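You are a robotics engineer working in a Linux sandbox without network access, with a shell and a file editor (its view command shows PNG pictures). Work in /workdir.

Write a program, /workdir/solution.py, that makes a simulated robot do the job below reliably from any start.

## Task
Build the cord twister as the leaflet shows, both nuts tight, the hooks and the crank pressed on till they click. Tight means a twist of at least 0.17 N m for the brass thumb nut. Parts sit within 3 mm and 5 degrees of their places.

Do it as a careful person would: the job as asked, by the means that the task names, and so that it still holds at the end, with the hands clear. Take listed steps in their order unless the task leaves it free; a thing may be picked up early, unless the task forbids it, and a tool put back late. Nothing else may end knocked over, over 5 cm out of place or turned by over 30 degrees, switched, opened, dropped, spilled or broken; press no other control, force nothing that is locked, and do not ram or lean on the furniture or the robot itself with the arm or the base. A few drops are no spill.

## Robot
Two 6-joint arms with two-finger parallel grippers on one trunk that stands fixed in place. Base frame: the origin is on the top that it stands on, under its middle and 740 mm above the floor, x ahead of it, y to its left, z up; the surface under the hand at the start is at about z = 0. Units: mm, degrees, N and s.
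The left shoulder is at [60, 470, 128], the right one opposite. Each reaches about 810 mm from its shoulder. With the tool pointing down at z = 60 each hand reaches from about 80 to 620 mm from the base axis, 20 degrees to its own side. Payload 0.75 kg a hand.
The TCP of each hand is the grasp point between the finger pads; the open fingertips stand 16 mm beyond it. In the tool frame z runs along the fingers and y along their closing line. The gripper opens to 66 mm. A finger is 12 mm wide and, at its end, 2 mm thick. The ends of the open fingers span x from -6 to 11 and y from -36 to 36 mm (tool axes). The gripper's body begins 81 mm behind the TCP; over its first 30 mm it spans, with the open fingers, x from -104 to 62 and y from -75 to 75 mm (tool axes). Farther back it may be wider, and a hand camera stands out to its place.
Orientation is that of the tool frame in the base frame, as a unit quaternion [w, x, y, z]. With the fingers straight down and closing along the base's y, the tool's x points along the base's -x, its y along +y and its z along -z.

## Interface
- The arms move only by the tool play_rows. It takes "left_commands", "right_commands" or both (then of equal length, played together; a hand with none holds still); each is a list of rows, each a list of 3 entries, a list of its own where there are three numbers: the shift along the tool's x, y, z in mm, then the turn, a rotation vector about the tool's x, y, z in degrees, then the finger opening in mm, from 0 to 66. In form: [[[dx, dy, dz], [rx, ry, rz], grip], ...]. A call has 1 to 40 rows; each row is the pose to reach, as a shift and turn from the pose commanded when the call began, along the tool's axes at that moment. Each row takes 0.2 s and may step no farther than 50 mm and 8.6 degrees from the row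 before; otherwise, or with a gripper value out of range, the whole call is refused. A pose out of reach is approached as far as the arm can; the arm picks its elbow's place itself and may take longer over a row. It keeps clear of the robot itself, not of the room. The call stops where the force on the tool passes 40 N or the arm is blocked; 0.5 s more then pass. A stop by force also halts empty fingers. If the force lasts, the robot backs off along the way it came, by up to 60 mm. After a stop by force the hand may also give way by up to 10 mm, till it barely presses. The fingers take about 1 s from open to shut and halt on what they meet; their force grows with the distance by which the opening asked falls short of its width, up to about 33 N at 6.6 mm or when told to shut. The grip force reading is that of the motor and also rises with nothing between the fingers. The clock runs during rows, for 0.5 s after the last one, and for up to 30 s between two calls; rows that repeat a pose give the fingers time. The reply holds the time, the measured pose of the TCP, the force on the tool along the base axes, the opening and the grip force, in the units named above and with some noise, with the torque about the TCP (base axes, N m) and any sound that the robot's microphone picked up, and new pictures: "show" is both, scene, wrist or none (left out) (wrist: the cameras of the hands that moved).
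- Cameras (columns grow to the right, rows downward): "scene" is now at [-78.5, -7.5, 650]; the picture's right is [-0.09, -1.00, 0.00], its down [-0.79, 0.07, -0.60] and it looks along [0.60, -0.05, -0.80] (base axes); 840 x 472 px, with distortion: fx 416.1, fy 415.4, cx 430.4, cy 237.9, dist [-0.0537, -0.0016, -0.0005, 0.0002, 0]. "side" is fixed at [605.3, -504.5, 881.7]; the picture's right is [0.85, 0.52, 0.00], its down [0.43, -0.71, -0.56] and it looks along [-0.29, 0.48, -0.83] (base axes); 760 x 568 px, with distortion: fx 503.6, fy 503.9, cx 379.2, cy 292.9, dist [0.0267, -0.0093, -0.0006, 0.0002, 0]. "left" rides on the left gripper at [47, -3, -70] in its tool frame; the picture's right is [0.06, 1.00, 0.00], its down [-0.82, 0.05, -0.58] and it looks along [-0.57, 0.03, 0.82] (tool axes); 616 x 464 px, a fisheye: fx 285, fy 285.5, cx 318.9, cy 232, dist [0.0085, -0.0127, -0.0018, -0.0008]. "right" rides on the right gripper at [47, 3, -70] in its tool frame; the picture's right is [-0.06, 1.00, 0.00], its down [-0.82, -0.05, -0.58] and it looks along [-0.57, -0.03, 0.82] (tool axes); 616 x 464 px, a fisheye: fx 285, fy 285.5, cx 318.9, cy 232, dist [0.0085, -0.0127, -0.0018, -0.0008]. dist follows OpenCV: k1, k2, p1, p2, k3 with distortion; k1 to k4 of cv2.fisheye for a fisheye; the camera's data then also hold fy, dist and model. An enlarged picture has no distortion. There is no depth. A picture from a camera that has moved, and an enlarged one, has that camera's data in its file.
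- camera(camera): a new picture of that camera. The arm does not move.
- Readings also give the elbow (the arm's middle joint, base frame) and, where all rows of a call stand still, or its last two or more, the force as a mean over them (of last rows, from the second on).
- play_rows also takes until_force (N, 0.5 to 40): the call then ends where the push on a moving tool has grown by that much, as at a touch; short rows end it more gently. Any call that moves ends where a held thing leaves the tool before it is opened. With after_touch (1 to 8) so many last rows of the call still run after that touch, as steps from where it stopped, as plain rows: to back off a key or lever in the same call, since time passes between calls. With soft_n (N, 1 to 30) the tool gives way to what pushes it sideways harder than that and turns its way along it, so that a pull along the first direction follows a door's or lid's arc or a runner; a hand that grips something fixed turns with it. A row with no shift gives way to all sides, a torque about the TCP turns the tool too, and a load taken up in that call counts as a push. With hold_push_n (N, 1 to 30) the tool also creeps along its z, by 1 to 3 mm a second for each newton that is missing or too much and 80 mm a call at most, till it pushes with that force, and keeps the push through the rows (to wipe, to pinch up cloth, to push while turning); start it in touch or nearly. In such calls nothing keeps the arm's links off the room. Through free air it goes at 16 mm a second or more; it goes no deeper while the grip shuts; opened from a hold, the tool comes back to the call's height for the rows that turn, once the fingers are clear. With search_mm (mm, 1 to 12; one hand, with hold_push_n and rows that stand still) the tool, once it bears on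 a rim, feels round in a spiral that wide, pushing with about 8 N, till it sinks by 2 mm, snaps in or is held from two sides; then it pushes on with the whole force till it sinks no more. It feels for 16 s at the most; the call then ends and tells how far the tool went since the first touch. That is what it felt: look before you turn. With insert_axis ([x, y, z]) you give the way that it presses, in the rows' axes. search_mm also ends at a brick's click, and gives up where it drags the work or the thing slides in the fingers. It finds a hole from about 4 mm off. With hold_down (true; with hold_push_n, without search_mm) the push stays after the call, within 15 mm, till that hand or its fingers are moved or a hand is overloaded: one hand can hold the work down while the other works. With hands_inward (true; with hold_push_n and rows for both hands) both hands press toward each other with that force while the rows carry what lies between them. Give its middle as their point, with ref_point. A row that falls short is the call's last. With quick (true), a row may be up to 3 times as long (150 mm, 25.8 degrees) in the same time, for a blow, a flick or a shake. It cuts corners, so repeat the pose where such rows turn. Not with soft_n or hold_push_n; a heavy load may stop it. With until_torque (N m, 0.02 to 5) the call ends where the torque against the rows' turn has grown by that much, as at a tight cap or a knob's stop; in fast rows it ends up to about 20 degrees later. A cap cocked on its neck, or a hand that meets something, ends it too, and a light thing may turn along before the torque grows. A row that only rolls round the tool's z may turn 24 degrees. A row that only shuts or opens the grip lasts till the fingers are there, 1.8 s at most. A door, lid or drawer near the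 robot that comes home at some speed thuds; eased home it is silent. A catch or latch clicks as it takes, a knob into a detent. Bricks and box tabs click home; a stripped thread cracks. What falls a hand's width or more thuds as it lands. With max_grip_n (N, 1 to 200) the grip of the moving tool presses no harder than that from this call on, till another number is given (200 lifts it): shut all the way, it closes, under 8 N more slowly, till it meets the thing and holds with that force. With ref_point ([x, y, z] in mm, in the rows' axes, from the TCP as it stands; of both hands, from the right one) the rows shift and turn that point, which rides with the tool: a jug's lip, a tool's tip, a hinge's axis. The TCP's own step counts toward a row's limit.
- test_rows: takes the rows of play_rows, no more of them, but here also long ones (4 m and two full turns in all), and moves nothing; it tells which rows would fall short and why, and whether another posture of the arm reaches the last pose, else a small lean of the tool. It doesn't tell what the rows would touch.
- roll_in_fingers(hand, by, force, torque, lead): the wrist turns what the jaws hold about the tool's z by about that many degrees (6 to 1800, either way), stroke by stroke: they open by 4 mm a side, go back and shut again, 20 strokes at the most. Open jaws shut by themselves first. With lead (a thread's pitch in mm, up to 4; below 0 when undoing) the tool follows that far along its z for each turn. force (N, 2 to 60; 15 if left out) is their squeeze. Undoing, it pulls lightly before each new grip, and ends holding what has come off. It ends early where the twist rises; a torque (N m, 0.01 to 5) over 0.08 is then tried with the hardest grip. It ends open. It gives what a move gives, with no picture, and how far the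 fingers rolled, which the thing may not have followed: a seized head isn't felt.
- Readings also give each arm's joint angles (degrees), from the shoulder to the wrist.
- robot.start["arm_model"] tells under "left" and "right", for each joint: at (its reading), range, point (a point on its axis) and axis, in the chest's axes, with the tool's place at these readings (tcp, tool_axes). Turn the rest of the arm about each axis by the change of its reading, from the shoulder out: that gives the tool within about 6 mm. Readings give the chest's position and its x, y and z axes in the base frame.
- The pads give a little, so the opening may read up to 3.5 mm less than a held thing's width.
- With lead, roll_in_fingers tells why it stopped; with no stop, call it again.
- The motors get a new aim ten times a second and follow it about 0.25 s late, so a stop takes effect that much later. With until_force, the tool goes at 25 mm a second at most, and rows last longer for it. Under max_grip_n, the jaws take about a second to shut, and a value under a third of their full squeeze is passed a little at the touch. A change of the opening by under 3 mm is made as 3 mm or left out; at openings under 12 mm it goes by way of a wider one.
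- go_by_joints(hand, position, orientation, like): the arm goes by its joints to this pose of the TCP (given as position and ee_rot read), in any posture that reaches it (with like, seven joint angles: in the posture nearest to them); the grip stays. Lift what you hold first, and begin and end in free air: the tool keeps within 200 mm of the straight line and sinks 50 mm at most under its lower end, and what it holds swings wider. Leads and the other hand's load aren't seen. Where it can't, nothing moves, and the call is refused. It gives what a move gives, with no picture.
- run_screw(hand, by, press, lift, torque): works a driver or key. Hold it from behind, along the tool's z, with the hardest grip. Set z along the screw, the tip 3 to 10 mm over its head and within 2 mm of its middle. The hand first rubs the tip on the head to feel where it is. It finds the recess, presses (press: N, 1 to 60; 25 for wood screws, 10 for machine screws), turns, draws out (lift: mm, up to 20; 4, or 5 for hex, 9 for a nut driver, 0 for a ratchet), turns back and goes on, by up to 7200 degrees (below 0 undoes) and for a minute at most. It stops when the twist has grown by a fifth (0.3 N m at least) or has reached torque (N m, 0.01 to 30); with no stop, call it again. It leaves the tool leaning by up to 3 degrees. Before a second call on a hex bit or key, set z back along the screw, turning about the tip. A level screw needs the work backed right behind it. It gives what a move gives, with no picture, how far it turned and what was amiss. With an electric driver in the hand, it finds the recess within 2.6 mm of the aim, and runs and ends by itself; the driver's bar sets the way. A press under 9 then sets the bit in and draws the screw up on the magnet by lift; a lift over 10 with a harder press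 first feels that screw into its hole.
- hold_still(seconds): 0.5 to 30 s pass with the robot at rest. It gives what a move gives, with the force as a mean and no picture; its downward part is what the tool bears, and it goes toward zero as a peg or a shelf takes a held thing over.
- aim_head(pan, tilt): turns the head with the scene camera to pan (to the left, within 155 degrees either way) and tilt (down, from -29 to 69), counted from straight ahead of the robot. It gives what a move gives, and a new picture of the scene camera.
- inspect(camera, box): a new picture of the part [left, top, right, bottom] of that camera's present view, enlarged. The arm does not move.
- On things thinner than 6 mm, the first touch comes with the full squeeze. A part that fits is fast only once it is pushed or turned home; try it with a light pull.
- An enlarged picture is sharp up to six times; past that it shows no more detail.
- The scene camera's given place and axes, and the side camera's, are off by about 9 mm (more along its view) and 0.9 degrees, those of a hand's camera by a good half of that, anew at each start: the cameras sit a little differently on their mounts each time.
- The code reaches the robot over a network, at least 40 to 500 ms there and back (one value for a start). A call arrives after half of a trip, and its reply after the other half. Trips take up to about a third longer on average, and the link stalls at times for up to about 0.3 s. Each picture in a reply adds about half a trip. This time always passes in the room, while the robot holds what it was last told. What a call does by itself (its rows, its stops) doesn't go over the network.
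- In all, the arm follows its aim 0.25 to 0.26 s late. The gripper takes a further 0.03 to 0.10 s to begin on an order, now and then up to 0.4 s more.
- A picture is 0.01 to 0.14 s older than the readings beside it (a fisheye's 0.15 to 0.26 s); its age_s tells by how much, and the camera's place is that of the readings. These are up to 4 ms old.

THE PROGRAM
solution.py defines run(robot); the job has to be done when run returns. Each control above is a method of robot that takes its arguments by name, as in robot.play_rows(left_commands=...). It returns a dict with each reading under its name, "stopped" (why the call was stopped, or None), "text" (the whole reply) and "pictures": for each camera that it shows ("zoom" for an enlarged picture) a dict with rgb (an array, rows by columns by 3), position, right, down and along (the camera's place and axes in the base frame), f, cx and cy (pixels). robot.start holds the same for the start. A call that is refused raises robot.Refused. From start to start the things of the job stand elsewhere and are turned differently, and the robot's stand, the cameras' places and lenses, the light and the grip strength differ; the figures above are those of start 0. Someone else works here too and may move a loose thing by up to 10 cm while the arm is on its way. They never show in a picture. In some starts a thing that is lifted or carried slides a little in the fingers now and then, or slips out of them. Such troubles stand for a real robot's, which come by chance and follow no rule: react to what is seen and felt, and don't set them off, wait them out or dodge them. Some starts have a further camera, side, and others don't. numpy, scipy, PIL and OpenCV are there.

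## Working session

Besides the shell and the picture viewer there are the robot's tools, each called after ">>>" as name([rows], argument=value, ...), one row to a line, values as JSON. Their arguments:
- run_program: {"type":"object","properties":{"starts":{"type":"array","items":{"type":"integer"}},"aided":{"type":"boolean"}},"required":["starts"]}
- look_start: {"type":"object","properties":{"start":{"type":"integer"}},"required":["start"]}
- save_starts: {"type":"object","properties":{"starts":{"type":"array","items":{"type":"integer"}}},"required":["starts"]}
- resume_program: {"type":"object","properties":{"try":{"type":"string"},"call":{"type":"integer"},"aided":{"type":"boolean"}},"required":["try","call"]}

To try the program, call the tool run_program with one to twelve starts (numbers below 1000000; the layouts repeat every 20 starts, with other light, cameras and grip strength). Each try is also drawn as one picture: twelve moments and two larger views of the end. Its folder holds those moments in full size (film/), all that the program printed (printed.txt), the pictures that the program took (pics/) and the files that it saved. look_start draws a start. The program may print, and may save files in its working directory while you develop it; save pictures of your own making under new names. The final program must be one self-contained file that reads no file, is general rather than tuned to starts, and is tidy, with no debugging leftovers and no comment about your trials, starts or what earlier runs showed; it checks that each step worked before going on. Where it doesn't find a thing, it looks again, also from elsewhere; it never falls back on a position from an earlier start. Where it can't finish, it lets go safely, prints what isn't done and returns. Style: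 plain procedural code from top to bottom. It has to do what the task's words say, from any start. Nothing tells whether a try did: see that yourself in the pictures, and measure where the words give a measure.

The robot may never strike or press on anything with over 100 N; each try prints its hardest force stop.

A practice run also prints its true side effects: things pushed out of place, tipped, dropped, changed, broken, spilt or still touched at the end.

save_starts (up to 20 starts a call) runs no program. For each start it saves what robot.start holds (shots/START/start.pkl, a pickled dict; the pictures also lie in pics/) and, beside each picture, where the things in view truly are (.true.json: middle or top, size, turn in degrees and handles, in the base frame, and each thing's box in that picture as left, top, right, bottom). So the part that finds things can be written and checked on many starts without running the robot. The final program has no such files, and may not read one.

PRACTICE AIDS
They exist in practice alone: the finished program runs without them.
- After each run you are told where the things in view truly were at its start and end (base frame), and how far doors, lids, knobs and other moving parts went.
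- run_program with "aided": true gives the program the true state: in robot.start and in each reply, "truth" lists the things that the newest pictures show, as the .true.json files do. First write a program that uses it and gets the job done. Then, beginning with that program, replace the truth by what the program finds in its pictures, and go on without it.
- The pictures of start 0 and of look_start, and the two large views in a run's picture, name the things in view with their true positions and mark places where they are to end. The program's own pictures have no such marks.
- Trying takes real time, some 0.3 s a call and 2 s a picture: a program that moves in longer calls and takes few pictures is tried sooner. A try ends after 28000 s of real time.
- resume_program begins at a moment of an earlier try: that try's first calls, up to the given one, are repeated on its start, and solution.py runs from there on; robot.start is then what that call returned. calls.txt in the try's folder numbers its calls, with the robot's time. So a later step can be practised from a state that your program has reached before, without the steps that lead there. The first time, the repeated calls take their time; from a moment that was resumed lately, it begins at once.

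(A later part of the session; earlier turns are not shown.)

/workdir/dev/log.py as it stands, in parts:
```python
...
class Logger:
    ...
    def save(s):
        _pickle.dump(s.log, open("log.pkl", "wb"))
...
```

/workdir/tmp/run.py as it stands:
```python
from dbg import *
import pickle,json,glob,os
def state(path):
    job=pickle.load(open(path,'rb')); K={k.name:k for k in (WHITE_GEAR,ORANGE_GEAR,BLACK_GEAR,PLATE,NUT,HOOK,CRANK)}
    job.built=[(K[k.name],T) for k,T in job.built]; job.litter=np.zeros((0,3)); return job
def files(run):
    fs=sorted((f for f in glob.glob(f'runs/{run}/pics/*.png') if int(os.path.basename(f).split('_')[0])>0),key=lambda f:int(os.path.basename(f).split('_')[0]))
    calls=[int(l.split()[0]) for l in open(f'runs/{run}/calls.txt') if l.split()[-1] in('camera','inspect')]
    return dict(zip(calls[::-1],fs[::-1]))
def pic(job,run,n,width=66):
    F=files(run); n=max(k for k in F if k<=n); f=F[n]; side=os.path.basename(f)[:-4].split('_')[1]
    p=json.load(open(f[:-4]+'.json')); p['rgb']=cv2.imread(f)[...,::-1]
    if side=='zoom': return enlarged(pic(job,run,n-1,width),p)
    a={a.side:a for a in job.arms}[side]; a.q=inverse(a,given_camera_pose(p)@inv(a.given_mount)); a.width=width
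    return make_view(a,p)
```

View /workdir/runs/039_start1063/film.png

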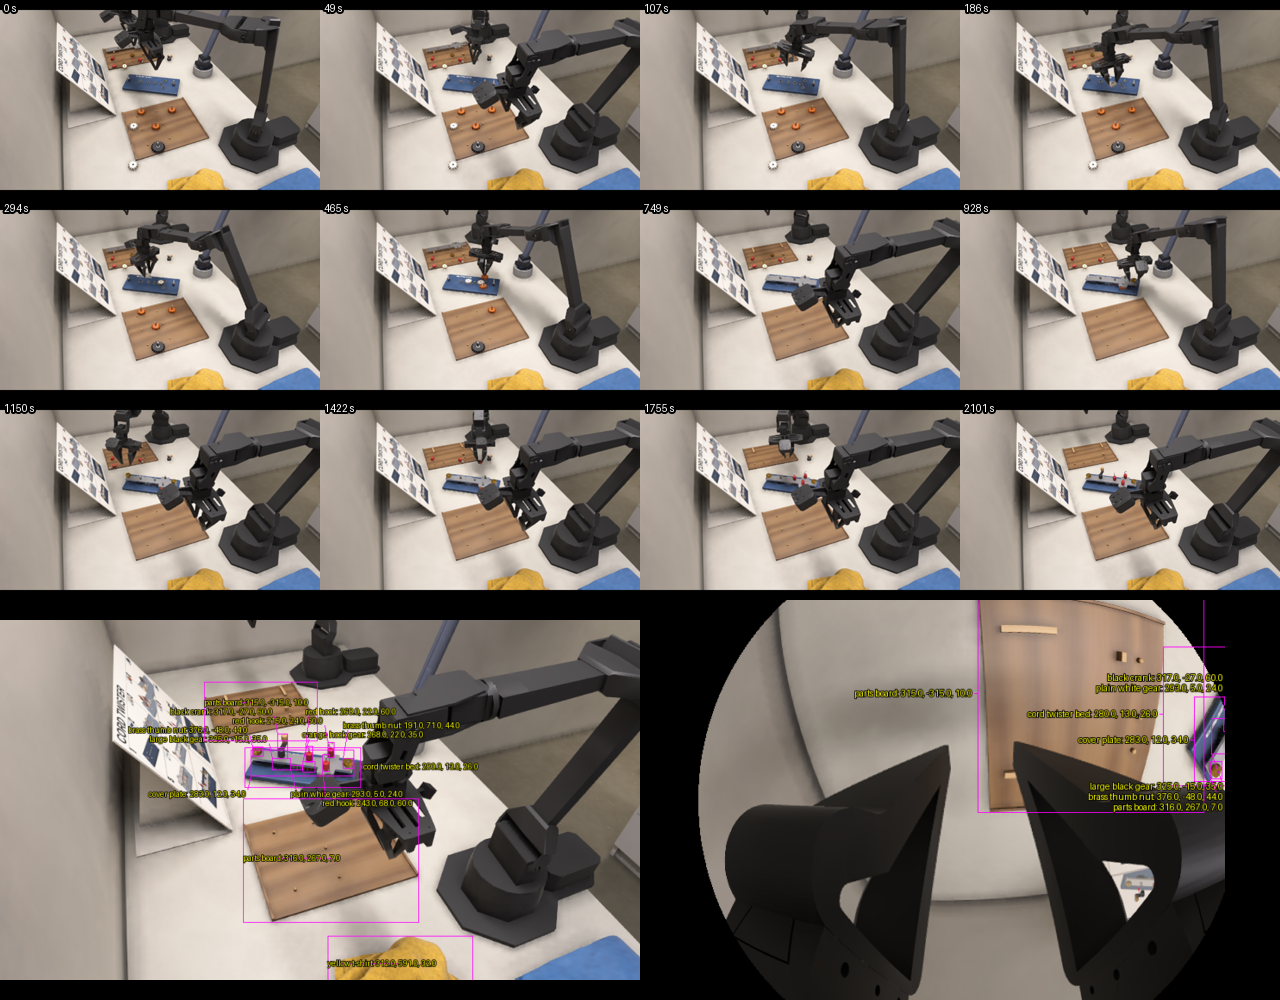

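View /workdir/runs/039_start1105/film.png

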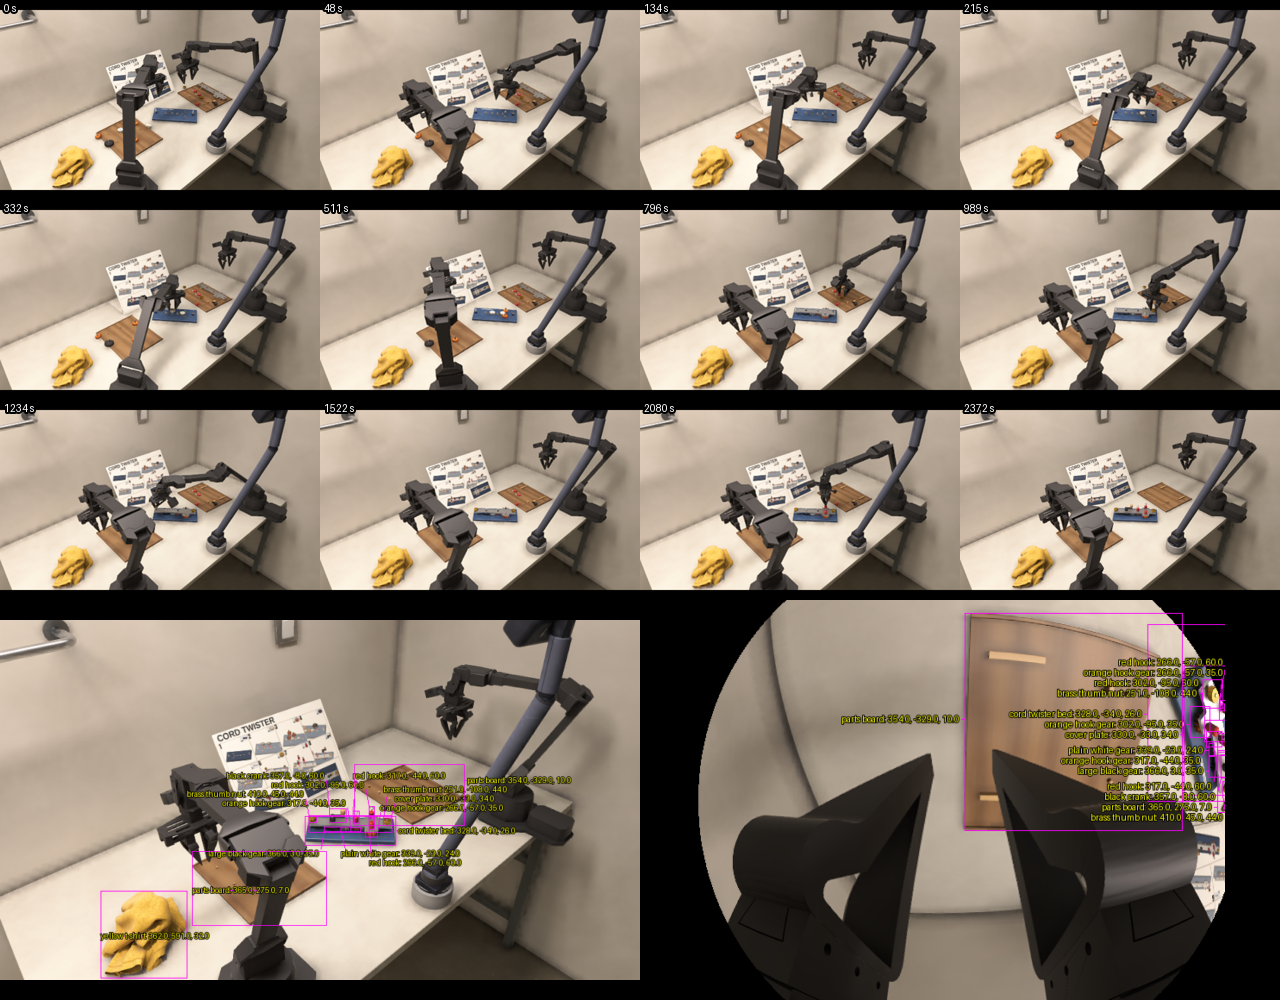

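```bash
cd /workdir && python3 -c "
from PIL import Image
ims=[Image.open(p) for p in ['runs/039_start1063/film/00_0s.png','runs/039_start1063/film/11_2101s.png']]
print([i.size for i in ims])
s=Image.open('runs/039_start1063/pics/000_scene.png'); print(s.size)
W=max(ims[0].width*2,s.width); m=Image.new('RGB',(W,ims[0].height+s.height))
m.paste(ims[0],(0,0)); m.paste(ims[1],(ims[0].width,0)); m.paste(s,(0,ims[0].height)); m.save('tmp/m.png')
"; ls runs/039_start1063/pics | grep png | tr '\n' ' ' | cut -c1-2500; echo; ls runs/039_start1105/pics | grep png | tr '\n' ' ' | cut -c1-2500; cat tmp/v.py
```

```text
[(640, 400), (640, 400)]
(840, 472)
000_left.png 000_right.png 000_scene.png 000_side.png 006_left.png 010_left.png 014_left.png 022_right.png 025_right.png 029_right.png 033_right.png 038_right.png 043_right.png 048_right.png 053_right.png 059_right.png 067_left.png 072_left.png 077_left.png 082_left.png 087_left.png 092_left.png 097_left.png 100_left.png 1014_right.png 1015_zoom.png 101_zoom.png 1026_right.png 1027_zoom.png 1037_right.png 1038_zoom.png 1050_right.png 1051_zoom.png 1054_right.png 1058_right.png 1059_zoom.png 106_left.png 1077_right.png 1078_zoom.png 107_zoom.png 1083_right.png 1084_zoom.png 1095_right.png 1096_zoom.png 1099_right.png 1100_zoom.png 1109_right.png 1110_zoom.png 1118_left.png 1119_zoom.png 1135_left.png 1136_zoom.png 119_left.png 120_zoom.png 126_left.png 127_zoom.png 137_left.png 138_zoom.png 142_left.png 145_left.png 148_left.png 152_left.png 153_zoom.png 158_left.png 159_zoom.png 162_left.png 165_left.png 166_zoom.png 171_left.png 172_zoom.png 187_left.png 188_zoom.png 195_left.png 196_zoom.png 200_left.png 201_zoom.png 212_left.png 213_zoom.png 216_left.png 220_left.png 221_zoom.png 225_left.png 226_zoom.png 238_left.png 239_zoom.png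 245_left.png 246_zoom.png 256_left.png 257_zoom.png 260_left.png 263_left.png 264_zoom.png 269_left.png 270_zoom.png 280_left.png 281_zoom.png 289_left.png 290_zoom.png 300_left.png 301_zoom.png 304_left.png 307_left.png 310_left.png 314_left.png 319_left.png 320_zoom.png 324_left.png 325_zoom.png 337_left.png 338_zoom.png 348_left.png 349_zoom.png 358_left.png 359_zoom.png 362_left.png 365_left.png 366_zoom.png 371_left.png 372_zoom.png 382_left.png 383_zoom.png 392_left.png 393_zoom.png 402_left.png 403_zoom.png 409_right.png 412_right.png 416_right.png 430_right.png 435_right.png 445_right.png 449_right.png 452_right.png 453_zoom.png 457_right.png 458_zoom.png 472_right.png 473_zoom.png 477_right.png 478_zoom.png 488_right.png 489_zoom.png 497_left.png 498_zoom.png 506_left.png 507_zoom.png 515_left.png 516_zoom.png 523_left.png 524_zoom.png 532_left.png 533_zoom.png 540_left.png 541_zoom.png 548_left.png 549_zoom.png 557_left.png 558_zoom.png 565_left.png 566_zoom.png 586_left.png 587_zoom.png 598_left.png 599_zoom.png 603_right.png 606_right.png 607_zoom.png 612_right.png 613_zoom.png 624_right.png 625_zoom.png 630_right.png 631_zoom.png 639_right.png 640_zoom.png 645_right.png 646_zoom.png 653_right.png 654_zoom.png 662_right.png 663_zoom.png 669_right.png 670_zoom.png 681_right.png 682_zoom.png 688_right.png 689_zoom.pn

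000_left.png 000_right.png 000_scene.png 000_side.png 006_left.png 010_left.png 014_left.png 022_right.png 025_right.png 029_right.png 033_right.png 038_right.png 043_right.png 047_right.png 052_right.png 058_right.png 066_left.png 070_left.png 075_left.png 080_left.png 085_left.png 090_left.png 095_left.png 098_left.png 099_zoom.png 1002_right.png 1003_zoom.png 1019_right.png 1020_zoom.png 1028_left.png 1029_zoom.png 1036_right.png 1039_right.png 1040_zoom.png 1043_right.png 1047_right.png 1048_zoom.png 104_left.png 105_zoom.png 1065_right.png 1066_zoom.png 1071_right.png 1072_zoom.png 1083_right.png 1084_zoom.png 1091_right.png 1092_zoom.png 1102_right.png 1103_zoom.png 1107_right.png 1108_zoom.png 1123_right.png 1124_zoom.png 1127_right.png 1130_right.png 1131_zoom.png 1136_right.png 1137_zoom.png 1149_right.png 1150_zoom.png 1155_right.png 1156_zoom.png 1165_right.png 1166_zoom.png 1170_right.png 1171_zoom.png 1184_right.png 1185_zoom.png 1188_right.png 1191_right.png 1192_zoom.png 1195_right.png 1196_zoom.png 1201_right.png 1202_zoom.png 1213_right.png 1214_zoom.png 121_left.png 1221_right.png 1222_zoom.png 122_zoom.png 1232_right.png 1233_zoom.png 1240_left.png 1241_zoom.png 1260_left.png 1261_zoom.png 129_left.png 130_zoom.png 142_left.png 143_zoom.png 147_left.png 151_left.png 152_zoom.png 155_left.png 160_left.png 161_zoom.png 179_left.png 180_zoom.png 185_left.png 186_zoom.png 199_left.png 200_zoom.png 204_left.png 205_zoom.png 213_left.png 214_zoom.png 223_left.png 224_zoom.png 229_left.png 232_left.png 233_zoom.png 237_left.png 238_zoom.png 249_left.png 250_zoom.png 256_left.png 257_zoom.png 266_left.png 267_zoom.png 272_left.png 275_left.png 278_left.png 281_left.png 282_zoom.png 287_left.png 288_zoom.png 302_left.png 303_zoom.png 309_left.png 310_zoom.png 313_left.png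 314_zoom.png 323_left.png 324_zoom.png 329_left.png 332_left.png 335_left.png 339_left.png 343_left.png 344_zoom.png 348_left.png 350_zoom.png 363_left.png 364_zoom.png 369_left.png 370_zoom.png 382_left.png 383_zoom.png 387_left.png 390_left.png 391_zoom.png 395_left.png 396_zoom.png 408_left.png 409_zoom.png 417_left.png 418_zoom.png 427_left.png 428_zoom.png 433_right.png 436_right.png 440_right.png 451_right.png 456_right.png 467_right.png 470_right.png 473_right.png 474_zoom.png 478_right.png 479_zoom.png 492_right.png 493_zoom.png 498_right.png 499_zoom.png 509_right.png 510_zoom.png 517_right.png 518_zoom.png 529_right.png 530_zoom.png 534_right.png 535_zoom.png 544_right
from run import *
import sys
ims=[]
for spec in sys.argv[1:]:
    run_,n=spec.split('@'); F=files(run_); n=max(k for k in F if k<=int(n)); im=cv2.imread(F[n]); im=cv2.resize(im,(int(480*im.shape[1]/im.shape[0]),480),interpolation=cv2.INTER_AREA)
    c=np.zeros((480,520,3),np.uint8); w=min(520,im.shape[1]); o=(im.shape[1]-w)//2; c[:,:w]=im[:,o:o+w]
    cv2.putText(c,f'{run_[4:]}@{n}',(5,20),0,0.6,(0,0,255),2); ims.append(c)
while len(ims)%3: ims.append(ims[0]*0)
cv2.imwrite('tmp/m.png',np.vstack([np.hstack(ims[k:k+3]) for k in range(0,len(ims),3)]))
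```

View /workdir/tmp/m.png

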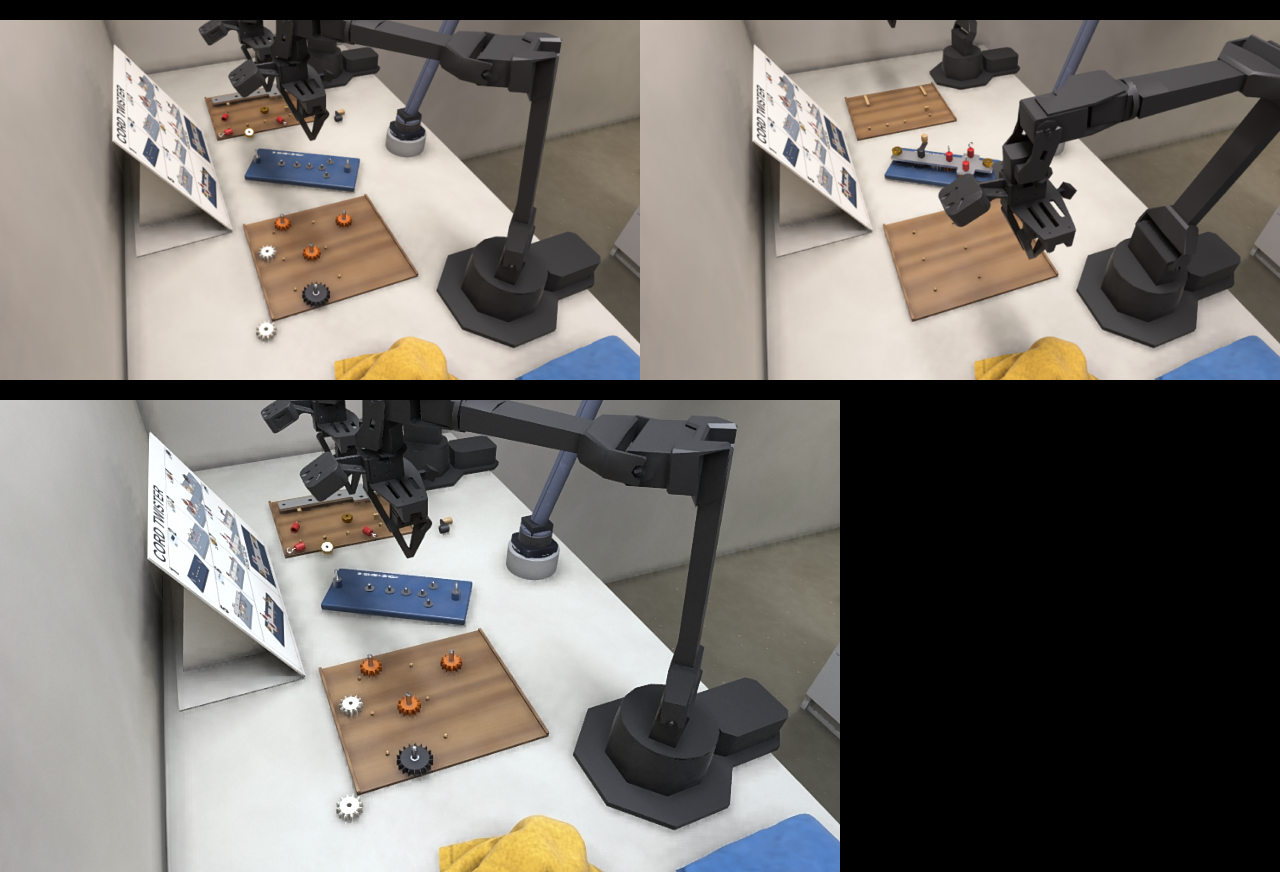

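```bash
cd /workdir && ./py tmp/v.py 039_start1063@403 039_start1063@473 039_start1063@1136 039_start1105@428 039_start1105@493 039_start1105@1261
```

```text
(no output)
```

View /workdir/tmp/m.png

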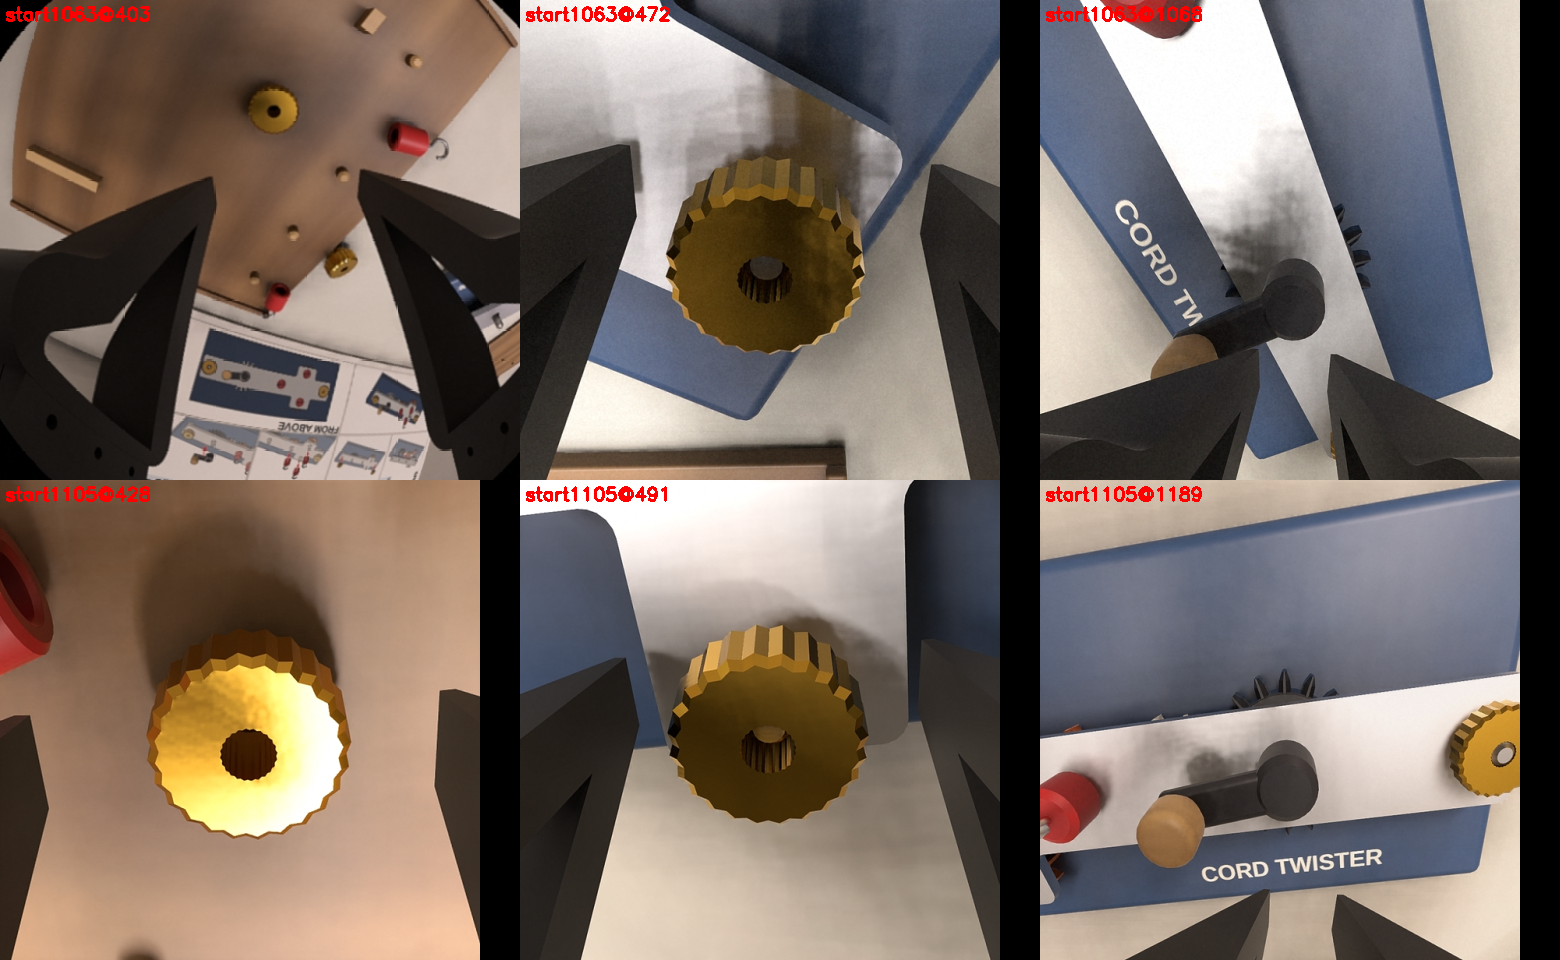

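```bash
cd /workdir && python3 -c "
from PIL import Image
P=['runs/039_start1063/pics/402_left.png','runs/039_start1063/pics/403_zoom.png','runs/039_start1105/pics/427_left.png','runs/039_start1105/pics/428_zoom.png']
m=Image.new('RGB',(1232,928))
for k,p in enumerate(P):
    i=Image.open(p); i.thumbnail((616,464)); m.paste(i,(616*(k%2),464*(k//2)))
m.save('tmp/m.png')
"
```

```text
(no output)
```

View /workdir/tmp/m.png

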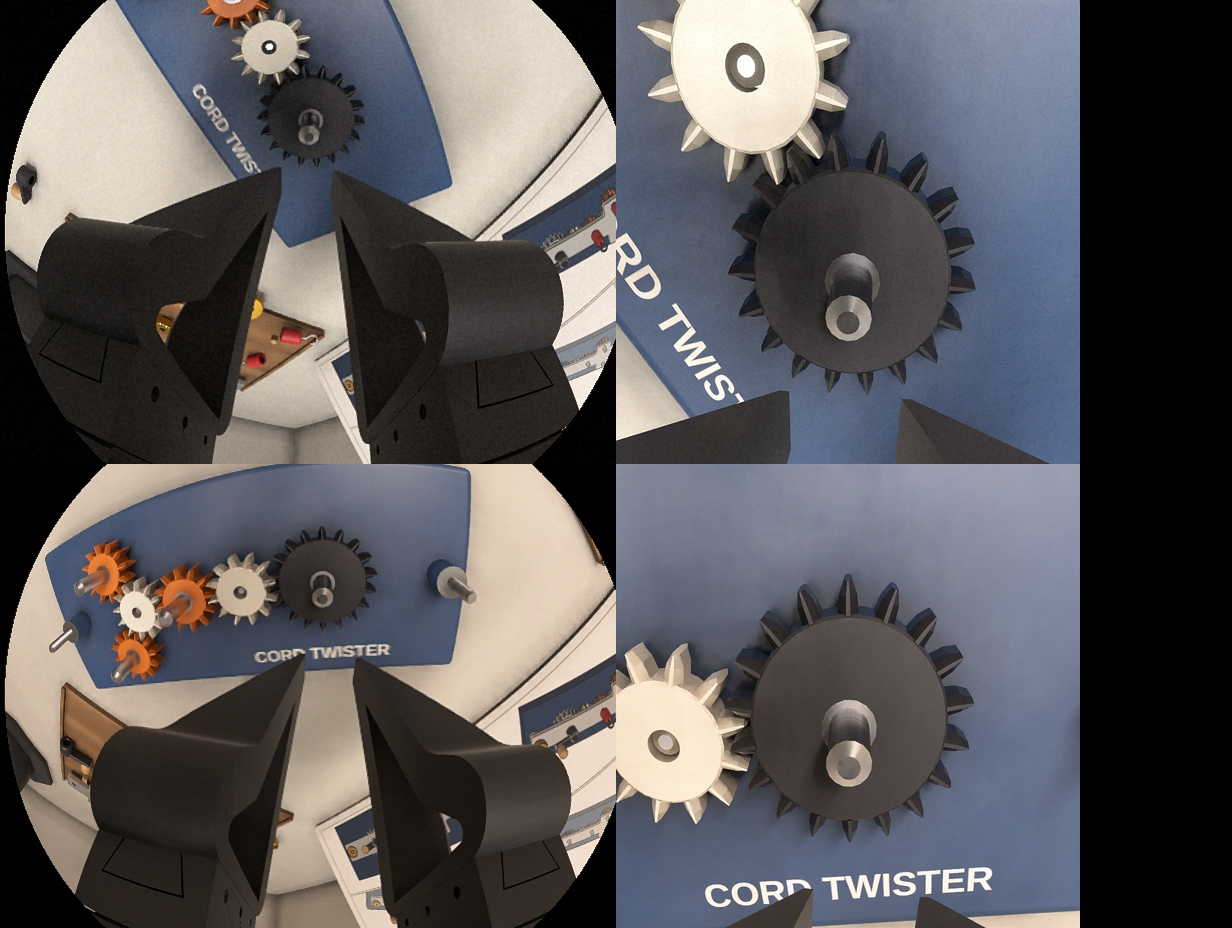

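```bash
cd /workdir && cat src/90_main.py
```

```text
def withdraw(job):
    """Put down whatever is still held and draw both hands back from the work."""
    for arm in job.arms:
        if holding(arm):
            lay_down(job, arm, [pose(spot, rot(EZ * way) @ carried(arm)[:3, :3])
                                for spot in free_spots(job, arm) for way in range(0, 360, 30)])
        if arm.opening < 10:
            let_go(arm)
    for arm in job.arms:
        park(job, arm)


def run(robot):
    job = SimpleNamespace(arms=[make_arm(robot, side) for side in ("left", "right")], sightings=[], beds=[], bed=None,
                          built=[], depth=470.0, litter=np.zeros((0, 3)), taken=np.zeros((0, 3)))
    try:
        if calibrate(job):
            for kind, pin in LEAFLET:
                if not install(job, kind, pin):
                    break
        else:
            print("The cord twister's bed was not found.")
    except robot.Refused as refusal:
        print("The robot refused a call:", refusal)
    withdraw(job)
    undone = [kind.name for kind, _ in LEAFLET[len(job.built):]]
    print("Not done: " + ", ".join(undone) if undone else "The cord twister is built.")
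```

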